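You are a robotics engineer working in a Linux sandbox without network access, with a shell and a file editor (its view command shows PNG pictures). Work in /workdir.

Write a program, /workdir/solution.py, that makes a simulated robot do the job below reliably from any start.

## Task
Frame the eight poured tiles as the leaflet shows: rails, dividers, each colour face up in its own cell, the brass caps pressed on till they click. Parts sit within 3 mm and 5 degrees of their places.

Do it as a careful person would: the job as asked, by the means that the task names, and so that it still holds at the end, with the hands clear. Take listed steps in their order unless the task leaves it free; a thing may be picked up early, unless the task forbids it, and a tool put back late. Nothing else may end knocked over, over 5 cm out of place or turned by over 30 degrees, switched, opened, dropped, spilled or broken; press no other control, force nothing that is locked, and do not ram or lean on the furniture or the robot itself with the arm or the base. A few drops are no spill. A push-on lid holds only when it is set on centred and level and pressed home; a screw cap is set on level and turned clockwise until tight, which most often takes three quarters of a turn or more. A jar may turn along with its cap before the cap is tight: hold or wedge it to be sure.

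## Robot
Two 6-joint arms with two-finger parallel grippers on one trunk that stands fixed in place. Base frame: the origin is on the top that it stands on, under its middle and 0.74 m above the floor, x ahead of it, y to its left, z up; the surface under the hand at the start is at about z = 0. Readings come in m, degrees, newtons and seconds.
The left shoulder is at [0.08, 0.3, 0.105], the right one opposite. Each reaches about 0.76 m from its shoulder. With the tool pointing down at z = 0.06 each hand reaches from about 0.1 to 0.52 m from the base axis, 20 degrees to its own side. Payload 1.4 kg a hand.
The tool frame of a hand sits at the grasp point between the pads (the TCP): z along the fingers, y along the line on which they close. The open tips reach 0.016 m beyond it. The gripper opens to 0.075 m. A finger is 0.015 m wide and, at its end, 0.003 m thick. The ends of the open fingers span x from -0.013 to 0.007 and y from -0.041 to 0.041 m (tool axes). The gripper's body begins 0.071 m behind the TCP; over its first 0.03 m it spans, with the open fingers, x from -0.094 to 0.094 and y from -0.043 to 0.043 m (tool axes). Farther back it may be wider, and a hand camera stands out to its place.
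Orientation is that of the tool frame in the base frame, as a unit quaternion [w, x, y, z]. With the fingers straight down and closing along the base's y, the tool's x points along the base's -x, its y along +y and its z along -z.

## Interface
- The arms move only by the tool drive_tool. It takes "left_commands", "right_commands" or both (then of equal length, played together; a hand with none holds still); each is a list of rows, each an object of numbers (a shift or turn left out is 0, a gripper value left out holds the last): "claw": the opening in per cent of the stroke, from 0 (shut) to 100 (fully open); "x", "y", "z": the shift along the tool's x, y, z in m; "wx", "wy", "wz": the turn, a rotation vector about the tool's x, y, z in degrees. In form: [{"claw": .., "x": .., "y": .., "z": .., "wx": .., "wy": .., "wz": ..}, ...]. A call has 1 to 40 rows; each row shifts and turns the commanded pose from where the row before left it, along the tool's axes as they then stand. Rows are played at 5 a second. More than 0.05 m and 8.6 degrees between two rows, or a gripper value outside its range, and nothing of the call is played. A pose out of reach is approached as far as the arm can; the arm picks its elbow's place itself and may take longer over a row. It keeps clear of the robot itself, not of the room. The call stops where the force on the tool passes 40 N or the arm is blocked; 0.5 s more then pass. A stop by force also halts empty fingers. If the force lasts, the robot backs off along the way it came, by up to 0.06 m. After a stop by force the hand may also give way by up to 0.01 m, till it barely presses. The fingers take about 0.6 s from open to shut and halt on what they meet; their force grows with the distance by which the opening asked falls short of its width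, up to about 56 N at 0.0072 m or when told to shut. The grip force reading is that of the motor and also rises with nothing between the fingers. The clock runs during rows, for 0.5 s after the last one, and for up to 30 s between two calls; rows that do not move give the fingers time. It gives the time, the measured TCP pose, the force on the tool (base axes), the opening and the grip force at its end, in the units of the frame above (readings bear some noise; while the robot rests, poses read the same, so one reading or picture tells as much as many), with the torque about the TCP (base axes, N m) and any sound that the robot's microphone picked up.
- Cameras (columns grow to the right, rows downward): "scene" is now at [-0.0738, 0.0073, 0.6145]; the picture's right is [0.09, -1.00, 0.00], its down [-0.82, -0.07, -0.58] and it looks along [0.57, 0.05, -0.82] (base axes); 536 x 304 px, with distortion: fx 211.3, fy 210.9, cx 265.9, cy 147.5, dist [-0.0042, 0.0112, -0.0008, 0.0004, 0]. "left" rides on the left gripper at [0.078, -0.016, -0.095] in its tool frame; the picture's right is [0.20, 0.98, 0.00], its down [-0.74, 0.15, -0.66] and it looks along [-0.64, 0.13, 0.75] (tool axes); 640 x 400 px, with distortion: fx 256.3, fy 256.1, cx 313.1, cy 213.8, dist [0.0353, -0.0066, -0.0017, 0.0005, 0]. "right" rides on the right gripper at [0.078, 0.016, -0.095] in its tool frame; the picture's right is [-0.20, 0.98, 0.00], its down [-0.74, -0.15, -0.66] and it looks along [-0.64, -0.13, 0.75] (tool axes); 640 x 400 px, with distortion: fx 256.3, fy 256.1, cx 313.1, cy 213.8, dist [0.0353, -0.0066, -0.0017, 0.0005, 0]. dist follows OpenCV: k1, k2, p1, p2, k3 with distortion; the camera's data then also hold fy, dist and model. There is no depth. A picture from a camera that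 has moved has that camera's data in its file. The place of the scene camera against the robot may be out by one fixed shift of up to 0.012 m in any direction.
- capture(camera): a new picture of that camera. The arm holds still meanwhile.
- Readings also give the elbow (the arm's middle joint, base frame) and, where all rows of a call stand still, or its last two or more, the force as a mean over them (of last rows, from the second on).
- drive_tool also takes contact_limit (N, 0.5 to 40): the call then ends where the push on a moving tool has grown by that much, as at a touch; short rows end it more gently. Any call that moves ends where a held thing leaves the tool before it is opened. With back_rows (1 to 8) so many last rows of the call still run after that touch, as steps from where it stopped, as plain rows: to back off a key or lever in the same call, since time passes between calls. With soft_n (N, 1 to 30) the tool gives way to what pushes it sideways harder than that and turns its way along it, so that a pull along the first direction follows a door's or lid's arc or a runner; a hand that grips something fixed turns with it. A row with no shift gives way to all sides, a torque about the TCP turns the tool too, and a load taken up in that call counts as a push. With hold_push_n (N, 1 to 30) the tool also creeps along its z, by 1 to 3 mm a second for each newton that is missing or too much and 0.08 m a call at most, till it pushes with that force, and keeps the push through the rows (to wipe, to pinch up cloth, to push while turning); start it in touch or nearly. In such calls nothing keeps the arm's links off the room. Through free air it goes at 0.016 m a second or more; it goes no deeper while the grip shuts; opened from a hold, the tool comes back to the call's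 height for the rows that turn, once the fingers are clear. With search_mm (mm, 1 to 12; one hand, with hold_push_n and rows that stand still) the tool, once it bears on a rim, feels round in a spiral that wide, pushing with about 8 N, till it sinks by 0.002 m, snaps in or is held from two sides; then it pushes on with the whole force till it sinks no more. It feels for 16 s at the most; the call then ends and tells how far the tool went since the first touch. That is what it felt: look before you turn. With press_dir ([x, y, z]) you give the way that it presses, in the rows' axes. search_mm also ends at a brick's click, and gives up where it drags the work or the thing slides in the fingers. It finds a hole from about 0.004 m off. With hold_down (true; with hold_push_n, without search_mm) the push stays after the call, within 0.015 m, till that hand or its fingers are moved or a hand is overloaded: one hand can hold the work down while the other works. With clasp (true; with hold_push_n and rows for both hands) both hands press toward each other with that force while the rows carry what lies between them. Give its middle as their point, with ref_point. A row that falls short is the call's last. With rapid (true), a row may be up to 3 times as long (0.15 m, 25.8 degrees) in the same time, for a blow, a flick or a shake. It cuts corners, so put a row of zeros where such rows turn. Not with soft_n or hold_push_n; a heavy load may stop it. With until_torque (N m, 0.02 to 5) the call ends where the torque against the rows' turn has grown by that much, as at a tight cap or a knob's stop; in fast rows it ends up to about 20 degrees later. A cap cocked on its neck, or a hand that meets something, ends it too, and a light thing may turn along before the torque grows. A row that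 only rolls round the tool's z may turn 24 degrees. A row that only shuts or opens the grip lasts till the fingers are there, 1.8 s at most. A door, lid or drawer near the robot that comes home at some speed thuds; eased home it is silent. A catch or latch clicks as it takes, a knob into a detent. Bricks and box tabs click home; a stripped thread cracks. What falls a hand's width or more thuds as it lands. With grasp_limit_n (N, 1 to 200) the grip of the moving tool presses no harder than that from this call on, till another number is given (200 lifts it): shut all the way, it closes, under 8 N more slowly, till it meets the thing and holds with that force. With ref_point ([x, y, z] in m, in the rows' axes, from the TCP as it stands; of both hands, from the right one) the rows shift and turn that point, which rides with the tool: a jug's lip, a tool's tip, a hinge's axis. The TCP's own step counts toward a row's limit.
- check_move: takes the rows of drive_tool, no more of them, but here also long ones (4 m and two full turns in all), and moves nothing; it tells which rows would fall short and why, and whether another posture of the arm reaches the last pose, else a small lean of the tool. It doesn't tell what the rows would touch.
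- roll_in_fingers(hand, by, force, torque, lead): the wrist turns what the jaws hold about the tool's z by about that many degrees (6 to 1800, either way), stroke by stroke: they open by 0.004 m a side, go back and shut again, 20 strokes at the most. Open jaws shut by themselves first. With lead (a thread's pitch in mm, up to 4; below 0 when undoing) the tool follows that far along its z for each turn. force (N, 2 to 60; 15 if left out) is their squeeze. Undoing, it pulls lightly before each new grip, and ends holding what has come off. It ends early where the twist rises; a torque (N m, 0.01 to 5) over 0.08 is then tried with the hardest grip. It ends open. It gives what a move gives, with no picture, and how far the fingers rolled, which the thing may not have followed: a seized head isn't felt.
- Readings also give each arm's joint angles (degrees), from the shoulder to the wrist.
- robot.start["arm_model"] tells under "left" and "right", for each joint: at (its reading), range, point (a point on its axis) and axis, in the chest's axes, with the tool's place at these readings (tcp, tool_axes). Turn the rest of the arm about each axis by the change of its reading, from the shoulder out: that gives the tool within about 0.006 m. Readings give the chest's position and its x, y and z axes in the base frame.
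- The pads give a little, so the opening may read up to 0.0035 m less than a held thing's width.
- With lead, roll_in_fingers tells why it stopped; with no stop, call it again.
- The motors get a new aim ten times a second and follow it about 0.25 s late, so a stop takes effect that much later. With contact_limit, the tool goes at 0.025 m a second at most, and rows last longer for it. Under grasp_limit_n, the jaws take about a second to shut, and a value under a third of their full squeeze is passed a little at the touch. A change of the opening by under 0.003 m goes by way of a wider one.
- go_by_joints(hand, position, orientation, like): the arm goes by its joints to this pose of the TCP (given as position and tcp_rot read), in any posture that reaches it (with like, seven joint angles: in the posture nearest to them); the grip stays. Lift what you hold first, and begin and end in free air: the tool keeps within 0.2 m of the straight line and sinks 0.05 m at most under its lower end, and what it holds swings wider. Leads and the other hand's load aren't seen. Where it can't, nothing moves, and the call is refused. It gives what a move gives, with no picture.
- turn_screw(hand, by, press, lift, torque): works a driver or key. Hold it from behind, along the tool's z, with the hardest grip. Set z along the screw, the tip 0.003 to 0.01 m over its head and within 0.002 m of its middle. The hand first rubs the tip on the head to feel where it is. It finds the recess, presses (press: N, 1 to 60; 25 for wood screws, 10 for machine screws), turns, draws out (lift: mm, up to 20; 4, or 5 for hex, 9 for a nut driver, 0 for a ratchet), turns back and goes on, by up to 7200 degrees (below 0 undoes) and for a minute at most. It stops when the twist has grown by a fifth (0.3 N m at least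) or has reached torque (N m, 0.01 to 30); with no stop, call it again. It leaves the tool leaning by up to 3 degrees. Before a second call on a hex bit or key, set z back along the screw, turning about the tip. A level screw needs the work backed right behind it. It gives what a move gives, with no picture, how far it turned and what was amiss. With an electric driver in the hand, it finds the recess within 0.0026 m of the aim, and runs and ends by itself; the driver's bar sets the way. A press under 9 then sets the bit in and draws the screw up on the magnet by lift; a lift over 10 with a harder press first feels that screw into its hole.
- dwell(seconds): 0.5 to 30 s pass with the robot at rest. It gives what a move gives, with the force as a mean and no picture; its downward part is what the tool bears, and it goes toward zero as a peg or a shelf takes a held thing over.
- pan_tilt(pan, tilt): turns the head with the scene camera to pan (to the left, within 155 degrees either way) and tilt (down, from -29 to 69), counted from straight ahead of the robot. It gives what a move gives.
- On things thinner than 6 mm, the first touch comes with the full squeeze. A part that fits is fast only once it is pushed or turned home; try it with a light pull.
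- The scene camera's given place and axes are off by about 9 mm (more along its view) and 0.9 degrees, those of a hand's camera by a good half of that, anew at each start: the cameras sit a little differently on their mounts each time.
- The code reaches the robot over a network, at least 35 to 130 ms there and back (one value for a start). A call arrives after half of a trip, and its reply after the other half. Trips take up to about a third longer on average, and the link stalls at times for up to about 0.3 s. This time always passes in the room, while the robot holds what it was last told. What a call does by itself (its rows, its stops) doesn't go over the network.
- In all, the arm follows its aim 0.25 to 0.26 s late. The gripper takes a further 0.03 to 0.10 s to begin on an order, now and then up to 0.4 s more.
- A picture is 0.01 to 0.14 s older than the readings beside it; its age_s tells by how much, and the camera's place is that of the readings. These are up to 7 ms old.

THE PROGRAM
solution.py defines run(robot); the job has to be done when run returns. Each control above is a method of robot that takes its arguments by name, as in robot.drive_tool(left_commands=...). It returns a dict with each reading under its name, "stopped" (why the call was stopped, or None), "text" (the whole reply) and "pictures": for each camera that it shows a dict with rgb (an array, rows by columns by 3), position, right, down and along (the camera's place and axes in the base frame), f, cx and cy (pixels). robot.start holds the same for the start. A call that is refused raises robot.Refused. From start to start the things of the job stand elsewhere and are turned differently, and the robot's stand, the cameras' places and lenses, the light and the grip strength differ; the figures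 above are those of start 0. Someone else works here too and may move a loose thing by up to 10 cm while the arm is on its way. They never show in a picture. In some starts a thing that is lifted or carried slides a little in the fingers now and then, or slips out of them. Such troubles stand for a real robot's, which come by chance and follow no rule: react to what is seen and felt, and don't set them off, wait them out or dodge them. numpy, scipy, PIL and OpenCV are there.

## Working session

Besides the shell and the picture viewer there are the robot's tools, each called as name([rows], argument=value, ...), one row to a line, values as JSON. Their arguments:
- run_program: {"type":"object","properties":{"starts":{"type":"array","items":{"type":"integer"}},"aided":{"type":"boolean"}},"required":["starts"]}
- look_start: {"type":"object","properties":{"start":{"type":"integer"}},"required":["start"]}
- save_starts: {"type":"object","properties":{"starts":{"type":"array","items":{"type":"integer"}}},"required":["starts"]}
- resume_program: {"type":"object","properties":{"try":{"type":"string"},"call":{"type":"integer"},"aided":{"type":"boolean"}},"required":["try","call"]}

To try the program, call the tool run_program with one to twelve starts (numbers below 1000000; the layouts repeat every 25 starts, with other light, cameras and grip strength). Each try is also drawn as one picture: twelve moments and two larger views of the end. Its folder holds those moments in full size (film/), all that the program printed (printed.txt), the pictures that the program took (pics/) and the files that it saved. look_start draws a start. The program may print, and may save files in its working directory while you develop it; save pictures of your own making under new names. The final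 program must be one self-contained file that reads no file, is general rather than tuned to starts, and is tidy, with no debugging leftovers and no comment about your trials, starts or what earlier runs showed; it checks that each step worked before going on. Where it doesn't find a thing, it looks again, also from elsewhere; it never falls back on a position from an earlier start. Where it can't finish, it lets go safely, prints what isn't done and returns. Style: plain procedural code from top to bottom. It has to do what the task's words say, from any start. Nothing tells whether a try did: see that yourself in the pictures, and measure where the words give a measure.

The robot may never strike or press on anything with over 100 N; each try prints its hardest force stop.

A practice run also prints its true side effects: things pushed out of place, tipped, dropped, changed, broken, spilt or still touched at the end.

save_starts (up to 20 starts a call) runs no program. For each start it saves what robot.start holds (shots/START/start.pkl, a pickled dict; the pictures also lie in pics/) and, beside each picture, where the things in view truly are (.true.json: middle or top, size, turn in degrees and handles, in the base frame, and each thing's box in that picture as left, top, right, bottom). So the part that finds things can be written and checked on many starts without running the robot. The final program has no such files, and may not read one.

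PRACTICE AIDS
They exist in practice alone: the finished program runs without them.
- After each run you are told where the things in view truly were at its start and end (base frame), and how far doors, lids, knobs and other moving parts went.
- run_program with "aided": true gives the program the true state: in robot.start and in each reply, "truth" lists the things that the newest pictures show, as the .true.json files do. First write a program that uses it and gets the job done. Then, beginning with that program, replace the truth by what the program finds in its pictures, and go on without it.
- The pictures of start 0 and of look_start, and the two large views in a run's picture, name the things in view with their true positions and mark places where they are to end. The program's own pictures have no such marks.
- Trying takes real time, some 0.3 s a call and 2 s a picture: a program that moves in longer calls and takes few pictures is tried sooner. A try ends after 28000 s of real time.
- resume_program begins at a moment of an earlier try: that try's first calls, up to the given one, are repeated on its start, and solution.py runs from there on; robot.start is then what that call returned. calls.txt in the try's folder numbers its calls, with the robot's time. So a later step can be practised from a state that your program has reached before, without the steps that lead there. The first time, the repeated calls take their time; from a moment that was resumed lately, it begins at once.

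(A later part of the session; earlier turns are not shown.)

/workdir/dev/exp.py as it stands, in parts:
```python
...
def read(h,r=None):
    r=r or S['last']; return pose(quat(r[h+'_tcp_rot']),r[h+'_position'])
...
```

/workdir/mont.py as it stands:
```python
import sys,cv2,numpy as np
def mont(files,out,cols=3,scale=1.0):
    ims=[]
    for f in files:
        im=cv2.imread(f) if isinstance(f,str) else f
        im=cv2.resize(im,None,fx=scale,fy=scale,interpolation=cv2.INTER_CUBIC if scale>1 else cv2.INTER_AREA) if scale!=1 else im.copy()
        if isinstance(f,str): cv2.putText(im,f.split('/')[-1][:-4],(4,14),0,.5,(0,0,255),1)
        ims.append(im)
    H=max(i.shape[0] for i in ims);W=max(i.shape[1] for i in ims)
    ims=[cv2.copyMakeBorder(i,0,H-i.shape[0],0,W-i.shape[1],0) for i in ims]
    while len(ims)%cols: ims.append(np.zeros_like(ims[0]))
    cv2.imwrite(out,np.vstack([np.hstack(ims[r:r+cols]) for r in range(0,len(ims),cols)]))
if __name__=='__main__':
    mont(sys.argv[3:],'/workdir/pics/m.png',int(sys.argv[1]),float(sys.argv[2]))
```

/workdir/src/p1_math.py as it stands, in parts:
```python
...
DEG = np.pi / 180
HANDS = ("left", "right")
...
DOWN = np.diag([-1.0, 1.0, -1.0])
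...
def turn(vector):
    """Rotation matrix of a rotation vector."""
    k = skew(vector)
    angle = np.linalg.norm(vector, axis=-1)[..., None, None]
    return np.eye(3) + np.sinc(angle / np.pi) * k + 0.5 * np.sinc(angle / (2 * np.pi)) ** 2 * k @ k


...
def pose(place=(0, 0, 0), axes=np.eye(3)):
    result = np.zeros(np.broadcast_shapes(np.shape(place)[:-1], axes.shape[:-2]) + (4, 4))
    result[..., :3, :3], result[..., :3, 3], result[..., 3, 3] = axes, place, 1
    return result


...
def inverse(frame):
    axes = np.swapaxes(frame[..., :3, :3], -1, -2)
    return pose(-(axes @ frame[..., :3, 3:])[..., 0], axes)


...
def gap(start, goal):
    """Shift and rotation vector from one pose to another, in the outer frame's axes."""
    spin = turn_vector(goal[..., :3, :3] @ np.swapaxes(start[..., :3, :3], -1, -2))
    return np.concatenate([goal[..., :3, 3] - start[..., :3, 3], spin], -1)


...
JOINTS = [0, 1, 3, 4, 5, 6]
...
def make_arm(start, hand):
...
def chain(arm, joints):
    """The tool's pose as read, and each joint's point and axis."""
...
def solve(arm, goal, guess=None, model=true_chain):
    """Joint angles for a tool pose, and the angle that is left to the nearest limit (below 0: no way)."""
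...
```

```bash
cd /workdir; cat > solution.py <<'E'
import pickle
exec(open('/workdir/src/p1_math.py').read())
W={}
def rj(h):
    r=W['r'];T=pose(r[h+'_position'],Rotation.from_quat(r[h+'_tcp_rot'],scalar_first=True).as_matrix())
    return solve(W[h],T,np.radians(r[h+'_joint angles'])[JOINTS],chain)[0]
def rows(h,q1,n=None):
    q0=rj(h)
    for n in range(1,40):
        T=chain(W[h],np.linspace(q0,q1,n+1))[0];D=gap(np.eye(4),inverse(T[:-1])@T[1:])
        if np.linalg.norm(D[:,:3],axis=1).max()<.045 and np.linalg.norm(D[:,3:],axis=1).max()<8*DEG:break
    return [dict(zip(('x','y','z','wx','wy','wz'),map(float,d/[1,1,1,DEG,DEG,DEG]))) for d in D]
def go(h,q):
    W['r']=W['robot'].drive_tool(**{h+'_commands':rows(h,q)})
    if W['r']['stopped'] or any('reach' in k for k in W['r']): print(W['r']['text'][:300])
def run(robot):
    W.update(robot=robot,r=robot.start);log=[]
    def cap(c):
        r=robot.capture(camera=c);log.append((c,r['pictures'][c],W['r'],r.get('truth')))
    for h in HANDS: W[h]=make_arm(robot.start,h)
    for h,s in zip(HANDS,(-1,1)):
        go(h,np.r_[rj(h)[0],np.radians([0,75,80,90,0])])
        cap(h)
        go(h,np.radians([s*110,0,75,80,90,0]))
    pan=robot.start['head pan, tilt'][0]
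    for d,t in((0,58),(32,58),(-32,58)):
        W['r']=robot.pan_tilt(pan=pan+d,tilt=t);cap('scene')
    if abs(pan-4.9)<.05 and abs(robot.start['head pan, tilt'][1]-54.9)<.05:
        go('left',np.radians([0,0,75,80,90,0]));go('right',np.radians([0,0,75,80,90,0]))
        for yaw in(0,-90):
          go('left',solve(W['left'],pose((.3,.2,.12),turn(Z*yaw*DEG)@DOWN))[0])
          go('right',solve(W['right'],pose((.3,-.05,.17),turn(Z*80*DEG)@turn(-Y*55*DEG)@DOWN))[0])
          cap('right')
        R=rows('left',solve(W['left'],pose((.05,.2,.01),turn(Z*-90*DEG)@DOWN))[0])
        print(robot.check_move(left_commands=R))
        R=rows('left',solve(W['left'],pose((.3,-.05,.17),turn(Z*-50*DEG)@turn(-Y*30*DEG)@DOWN))[0])
        print(robot.check_move(left_commands=R))
        print(robot.check_move(left_commands=[dict(z=.01)]))
    pickle.dump((robot.start,log),open('log.pkl','wb'))
E
```

```text
(no output)
```

run_program(starts=[100,102,118], aided=true)

```text
start 100: the program ran to its end; ended at 15 s after 12 calls; force stops 0; side effects: none; picture: runs/006_start100/film.png
truly, at the start (base frame, m): long frame rail middle [0.497, 0.035, 0.006], turned -89.0 degrees; short frame rail middle [0.295, -0.173, 0.006], turned -3.0 degrees; long frame rail middle [0.17, 0.032, 0.006], turned 75.0 degrees; short frame rail middle [0.285, -0.236, 0.006], turned 9.0 degrees; long divider middle [0.343, -0.285, 0.005], turned 0.0 degrees; short divider middle [0.411, -0.212, 0.005], turned -99.0 degrees; short divider middle [0.577, -0.308, 0.005], turned 64.0 degrees; short divider middle [0.442, -0.348, 0.005], turned -9.0 degrees; teal poured tile middle [0.199, 0.361, 0.01], turned 114.0 degrees; gold poured tile middle [0.272, 0.451, 0.01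], turned 80.0 degrees; cream poured tile middle [0.499, 0.243, 0.01], turned 92.0 degrees; green poured tile middle [0.251, 0.245, 0.01], turned -167.0 degrees; blue poured tile middle [0.581, 0.399, 0.01], turned -179.0 degrees; purple poured tile middle [0.464, 0.356, 0.01], turned 129.0 degrees; pink poured tile middle [0.175, 0.246, 0.01], turned -6.0 degrees; red poured tile middle [0.358, 0.282, 0.01], turned -170.0 degrees
truly, at the end (base frame, m): long frame rail middle [0.497, 0.035, 0.006], turned -89.0 degrees; long frame rail middle [0.17, 0.032, 0.006], turned 75.0 degrees; teal poured tile middle [0.199, 0.361, 0.01], turned 114.0 degrees; gold poured tile middle [0.272, 0.451, 0.01], turned 80.0 degrees; cream poured tile middle [0.499, 0.243, 0.01], turned 92.0 degrees; green poured tile middle [0.251, 0.245, 0.01], turned -167.0 degrees; blue poured tile middle [0.581, 0.399, 0.01], turned -179.0 degrees; purple poured tile middle [0.464, 0.356, 0.01], turned 129.0 degrees; pink poured tile middle [0.175, 0.246, 0.01], turned -6.0 degrees; red poured tile middle [0.358, 0.282, 0.01], turned -170.0 degrees; clock parts board middle [0.238, 0.68, 0.011], turned -90.0 degrees; frame backboard middle [0.375, 0.025, 0.019], turned -90.0 degrees
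clock: 10.1
left_position: [-0.0443, 0.5863, 0.253]
left_tcp_rot: [-0.125, 0.8, -0.56, -0.176]
left_contact_force: [-0.4, 0.2, 0.9]
left_torque: [0.03, 0.0, -0.01]
left_opening: 0.075
left_gripper_force: 0.1
left_joint angles: [-110.1, 0.2, 0.0, 75.0, 79.7, 89.8, -0.2]
left_elbow: [0.0548, 0.3197, 0

start 102: the program ran to its end; ended at 16 s after 12 calls; force stops 0; side effects: none; picture: runs/006_start102/film.png
truly, at the start (base frame, m): long frame rail middle [0.504, -0.146, 0.006], turned -90.0 degrees; short frame rail middle [0.336, -0.377, 0.006], turned 5.0 degrees; long frame rail middle [0.24, -0.165, 0.006], turned -96.0 degrees; short frame rail middle [0.151, -0.421, 0.006], turned -17.0 degrees; long divider middle [0.343, -0.485, 0.005], turned 0.0 degrees; short divider middle [0.51, -0.433, 0.005], turned -108.0 degrees; short divider middle [0.492, -0.556, 0.005], turned -179.0 degrees; short divider middle [0.64, -0.51, 0.005], turned -165.0 degrees; teal poured tile middle [0.462, 0.128, 0.01], turned 97.0 degrees; gold poured tile middle [0.241, 0.083, 0.01], turned 39.0 degrees; cream poured tile middle [0.588, 0.217, 0.01], turned -20.0 degrees; green poured tile middle [0.12, -0.022, 0.01], turned 143.0 degrees; blue poured tile middle [0.145, -0.18, 0.01], turned -44.0 degrees; purple poured tile middle [0.369, 0.191, 0.01], turned -157.0 degrees; pink poured tile middle [0.141, 0.194, 0.01], turned -23.0 degrees; red poured tile middle [0.383, 0.052, 0.01], turned 64.0 degrees
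truly, at the end (base frame, m): long frame rail middle [0.504, -0.146, 0.006], turned -90.0 degrees; short frame rail middle [0.336, -0.377, 0.006], turned 5.0 degrees; long frame rail middle [0.24, -0.165, 0.006], turned -96.0 degrees; short frame rail middle [0.151, -0.421, 0.006], turned -17.0 degrees; teal poured tile middle [0.462, 0.128, 0.01], turned 97.0 degrees; gold poured tile middle [0.241, 0.083, 0.01], turned 39.0 degrees; cream poured tile middle [0.588, 0.217, 0.01], turned -20.0 degrees; green poured tile middle [0.12, -0.022, 0.01], turned 143.0 degrees; blue poured tile middle [0.145, -0.18, 0.01], turned -44.0 degrees; purple poured tile middle [0.369, 0.191, 0.01], turned -157.0 degrees; pink poured tile middle [0.141, 0.194, 0.01], turned -23.0 degrees; red poured tile middle [0.383, 0.052, 0.01], turned 64.0 degrees; knurled nut middle [0.208, 0.504, 0.014], turned 90.0 degrees; centre cap middle [0.208, 0.456, 0.015], turned 90.0 degrees; clock parts board middle [0.238, 0.48, 0.011], turned -90.0 degrees; hour hand middle [0.308, 0.49, 0.021], turned 180.0 degrees
clock: 11.8
left_position: [-0.0447, 0.5848, 0.2538]
left_tcp_rot: [-0.125, 0.799, -0.56, -0.179]
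left_contact_force: [0.5, -0.3, 0.2]
left_torque: [-0.02, 0.01, -0.01]
left_opening: 0.0751
left_gripper_force: 0.0
left_joint angles: [-110.2, 0.0, 0.0, 75.1, 79.7, 89.8, -0.3]
left_elbow: [0.0515, 0.3

start 118: the program ran to its end; ended at 14 s after 12 calls; force stops 0; side effects: none; picture: runs/006_start118/film.png
truly, at the start (base frame, m): long frame rail middle [0.513, 0.324, 0.006], turned -89.0 degrees; short frame rail middle [0.298, 0.125, 0.006], turned 0.0 degrees; long frame rail middle [0.196, 0.382, 0.006], turned -102.0 degrees; short frame rail middle [0.301, 0.084, 0.006], turned -180.0 degrees; long divider middle [0.248, -0.044, 0.005], turned -178.0 degrees; short divider middle [0.438, 0.058, 0.005], turned -54.0 degrees; short divider middle [0.569, -0.122, 0.005], turned 46.0 degrees; short divider middle [0.598, 0.092, 0.005], turned 42.0 degrees; teal poured tile middle [0.41, 0.751, 0.01], turned -140.0 degrees; gold poured tile middle [0.294, 0.549, 0.01], turned -124.0 degrees; cream poured tile middle [0.524, 0.651, 0.01], turned -122.0 degrees; green poured tile middle [0.258, 0.704, 0.01], turned -91.0 degrees; blue poured tile middle [0.397, 0.661, 0.01], turned 12.0 degrees; purple poured tile middle [0.494, 0.54, 0.01], turned -91.0 degrees; pink poured tile middle [0.387, 0.555, 0.01], turned 121.0 degrees; red poured tile middle [0.093, 0.594, 0.01], turned 174.0 degrees
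truly, at the end (base frame, m): long frame rail middle [0.513, 0.324, 0.006], turned -89.0 degrees; short frame rail middle [0.298, 0.125, 0.006], turned 0.0 degrees; long frame rail middle [0.196, 0.382, 0.006], turned -102.0 degrees; short frame rail middle [0.301, 0.084, 0.006], turned -180.0 degrees; short divider middle [0.438, 0.058, 0.005], turned -54.0 degrees; short divider middle [0.569, -0.122, 0.005], turned 46.0 degrees; short divider middle [0.598, 0.092, 0.005], turned 42.0 degrees; teal poured tile middle [0.41, 0.751, 0.01], turned -140.0 degrees; gold poured tile middle [0.294, 0.549, 0.01], turned -124.0 degrees; cream poured tile middle [0.524, 0.651, 0.01], turned -122.0 degrees; green poured tile middle [0.258, 0.704, 0.01], turned -91.0 degrees; blue poured tile middle [0.397, 0.661, 0.01], turned 12.0 degrees; purple poured tile middle [0.494, 0.54, 0.01], turned -91.0 degrees; pink poured tile middle [0.387, 0.555, 0.01], turned 121.0 degrees; red poured tile middle [0.093, 0.594, 0.01], turned 174.0 degrees; corner cap middle [0.188, 0.18, 0.007], turned 156.0 degrees
clock: 9.2
left_position: [-0.0438, 0.5885, 0.2547]
left_tcp_rot: [-0.124, 0.8, -0.56, -0.179]
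left_contact_force: [0.0, -1.3, -0.7]
left_torque: [0.0, -0.03, 0.01]
left_opening: 0.0752
left_gripper_force: 0.1
left_joint angles: [-109.7, 0.8, 0.0, 74.0, 80.1, 90.2, 0.3]
left_elbow: [0.053, 0.323, 0.
```

```bash
cd /workdir; ls runs/006_start100/pics/*.png; python3 mont.py 3 1.15 runs/006_start10{0,2}/pics/0{08,10,12}_scene.png runs/006_start118/pics/0{08,10,12}_scene.png; cat runs/006_start100/calls.txt | cut -c1-150; python3 -c "
import pickle
st,log=pickle.load(open('runs/006_start100/log.pkl','rb'))
for l in log: print(l[0],[ (t['name'],t['centre'],t['size']) for t in l[3] if 'tile' not in t['name'] and 'rail' not in t['name'] and 'divider' not in t['name']])
"
```

```text
runs/006_start100/pics/000_left.png
runs/006_start100/pics/000_right.png
runs/006_start100/pics/000_scene.png
runs/006_start100/pics/002_left.png
runs/006_start100/pics/006_right.png
runs/006_start100/pics/010_scene.png
runs/006_start100/pics/012_scene.png
runs/006_start100/pics/014_scene.png
1 1.5 s drive_tool
2 1.6 s capture
3 5.1 s drive_tool
4 6.6 s drive_tool
5 6.8 s capture
6 10.1 s drive_tool
7 11.2 s pan_tilt
8 11.4 s capture
9 12.9 s pan_tilt
10 13.0 s capture
11 14.9 s pan_tilt
12 15.0 s capture
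left [('corner cap', [0.579, -0.22, 0.007], [0.016, 0.016, 0.013])]
right [('corner cap', [0.579, -0.22, 0.007], [0.016, 0.016, 0.013])]
scene [('corner cap', [0.579, -0.22, 0.007], [0.016, 0.016, 0.013]), ('corner cap', [0.501, -0.157, 0.007], [0.016, 0.016, 0.013]), ('corner cap', [0.516, -0.252, 0.007], [0.016, 0.016, 0.013])]
scene [('corner cap', [0.579, -0.22, 0.007], [0.016, 0.016, 0.013]), ('corner cap', [0.501, -0.157, 0.007], [0.016, 0.016, 0.013])]
scene [('corner cap', [0.579, -0.22, 0.007], [0.016, 0.016, 0.013]), ('corner cap', [0.501, -0.157, 0.007], [0.016, 0.016, 0.013]), ('corner cap', [0.516, -0.252, 0.007], [0.016, 0.016, 0.013])][ WARN:0@0.022] global loadsave.cpp:275 findDecoder imread_('runs/006_start100/pics/008_scene.png'): can't open/read file: check file path/integrity
Traceback (most recent call last):
  File "/workdir/mont.py", line 14, in <module>
    mont(sys.argv[3:],'/workdir/pics/m.png',int(sys.argv[1]),float(sys.argv[2]))
    ~~~~^^^^^^^^^^^^^^^^^^^^^^^^^^^^^^^^^^^^^^^^^^^^^^^^^^^^^^^^^^^^^^^^^^^^^^^^
  File "/workdir/mont.py", line 6, in mont
    im=cv2.resize(im,None,fx=scale,fy=scale,interpolation=cv2.INTER_CUBIC if scale>1 else cv2.INTER_AREA) if scale!=1 else im.copy()
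       ~~~~~~~~~~^^^^^^^^^^^^^^^^^^^^^^^^^^^^^^^^^^^^^^^^^^^^^^^^^^^^^^^^^^^^^^^^^^^^^^^^^^^^^^^^^^^^^^^^
cv2.error: OpenCV(4.12.0) /io/opencv/modules/imgproc/src/resize.cpp:4208: error: (-215:Assertion failed) !ssize.empty() in function 'resize'
```

View /workdir/pics/m.png

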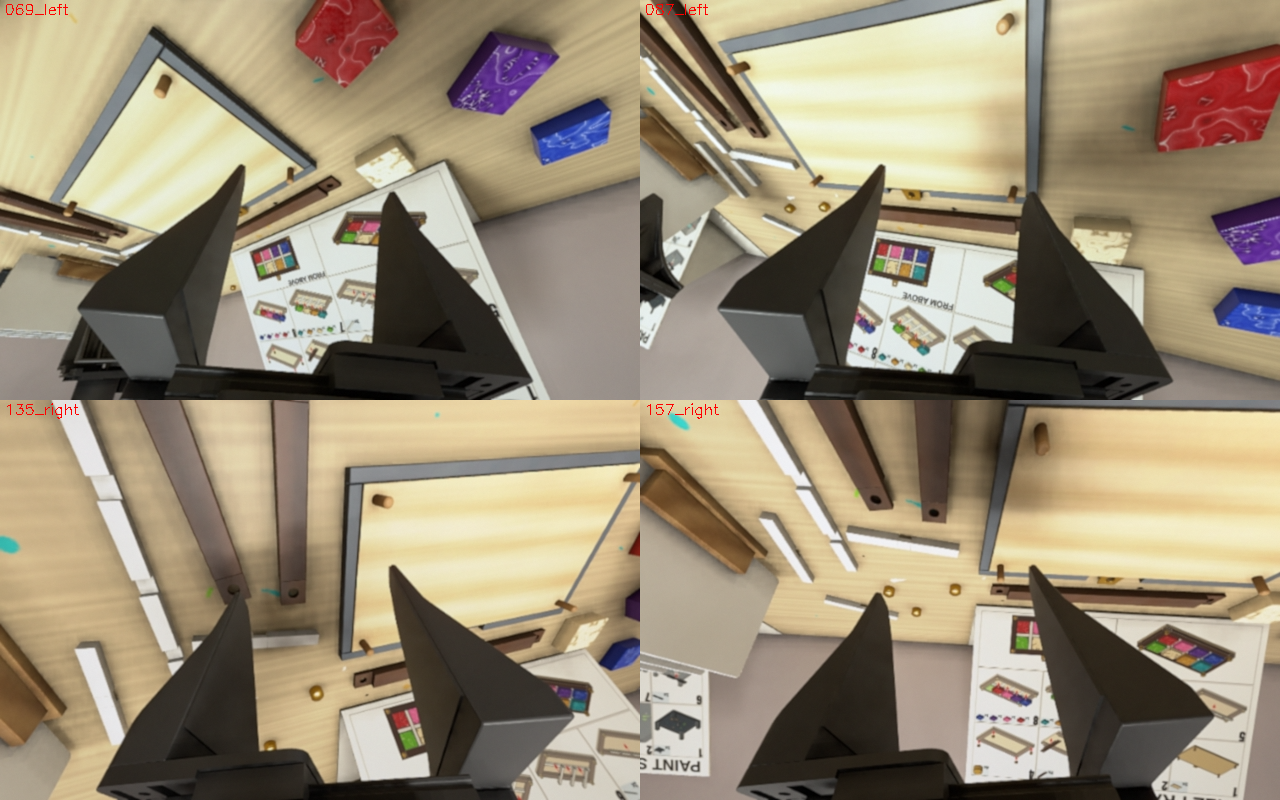

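```bash
cd /workdir; python3 mont.py 3 1.15 $(for s in 100 102 118; do ls runs/006_start$s/pics/*_scene.png | tail -3; done) && echo ok
```

```text
ok
```

View /workdir/pics/m.png

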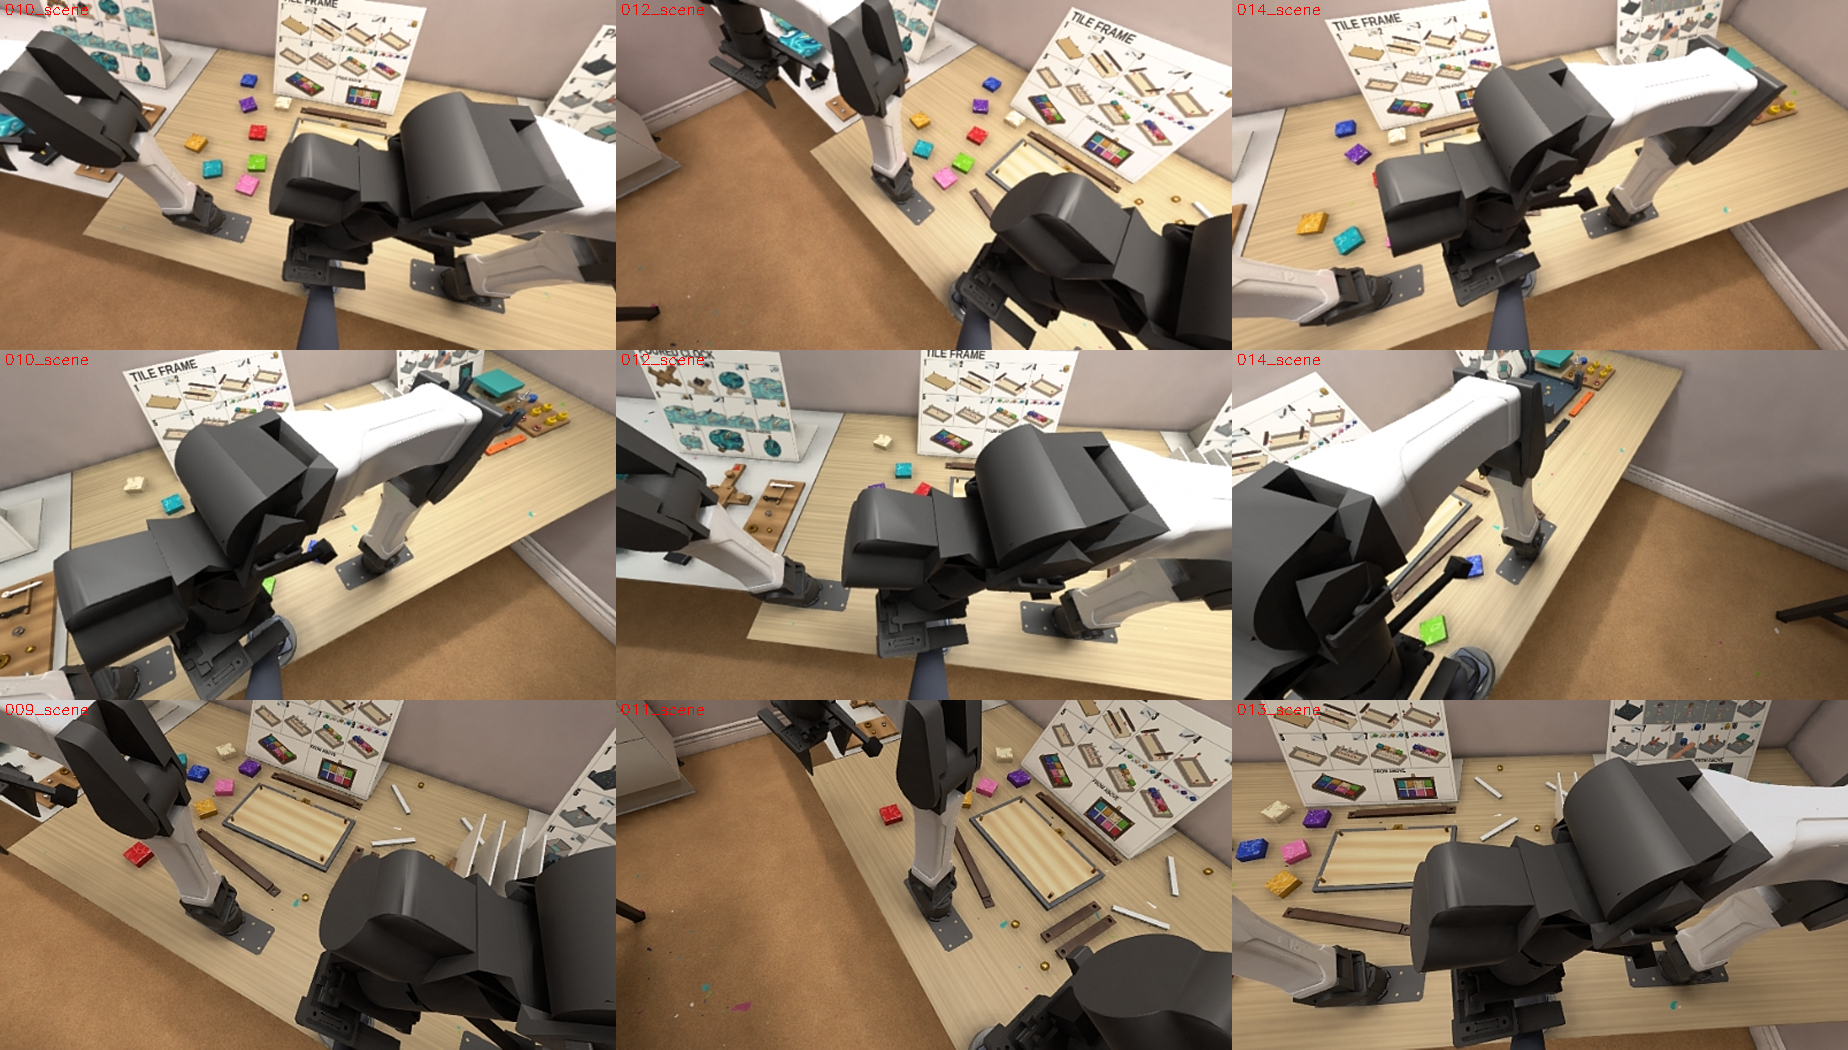

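```bash
cd /workdir; python3 - <<'E'
s=open('solution.py').read()
a=s.index("    for h,s in zip");b=s.index("    if abs(pan")
s=s[:a]+'''    P=lambda a:np.radians([a,0,75,80,90,0])
    for h in HANDS:
        go(h,P(rj(h)[0]/DEG));go(h,P(-110))
    pan=robot.start['head pan, tilt'][0]
    W['r']=robot.pan_tilt(pan=pan,tilt=58);cap('scene')
    for h,s in zip(HANDS,(1,-1)):
        go(h,P(45));W['r']=robot.pan_tilt(pan=pan+s*15,tilt=58);cap('scene');go(h,P(-110))
'''+s[b:].replace("if abs(pan-4.9)<.05 and abs(robot.start['head pan, tilt'][1]-54.9)<.05","if os.getcwd().endswith('start100')").replace("print(robot.check_move(","f.write(str(robot.check_move(").replace("_commands=R))","_commands=R)))").replace("z=.01)]))","z=.01)])))").replace("        for yaw","        f=open('cm.txt','w')\n        for yaw")
open('solution.py','w').write('import os\n'+s+"    print('.'*400)\n")
E
```

```text
(no output)
```

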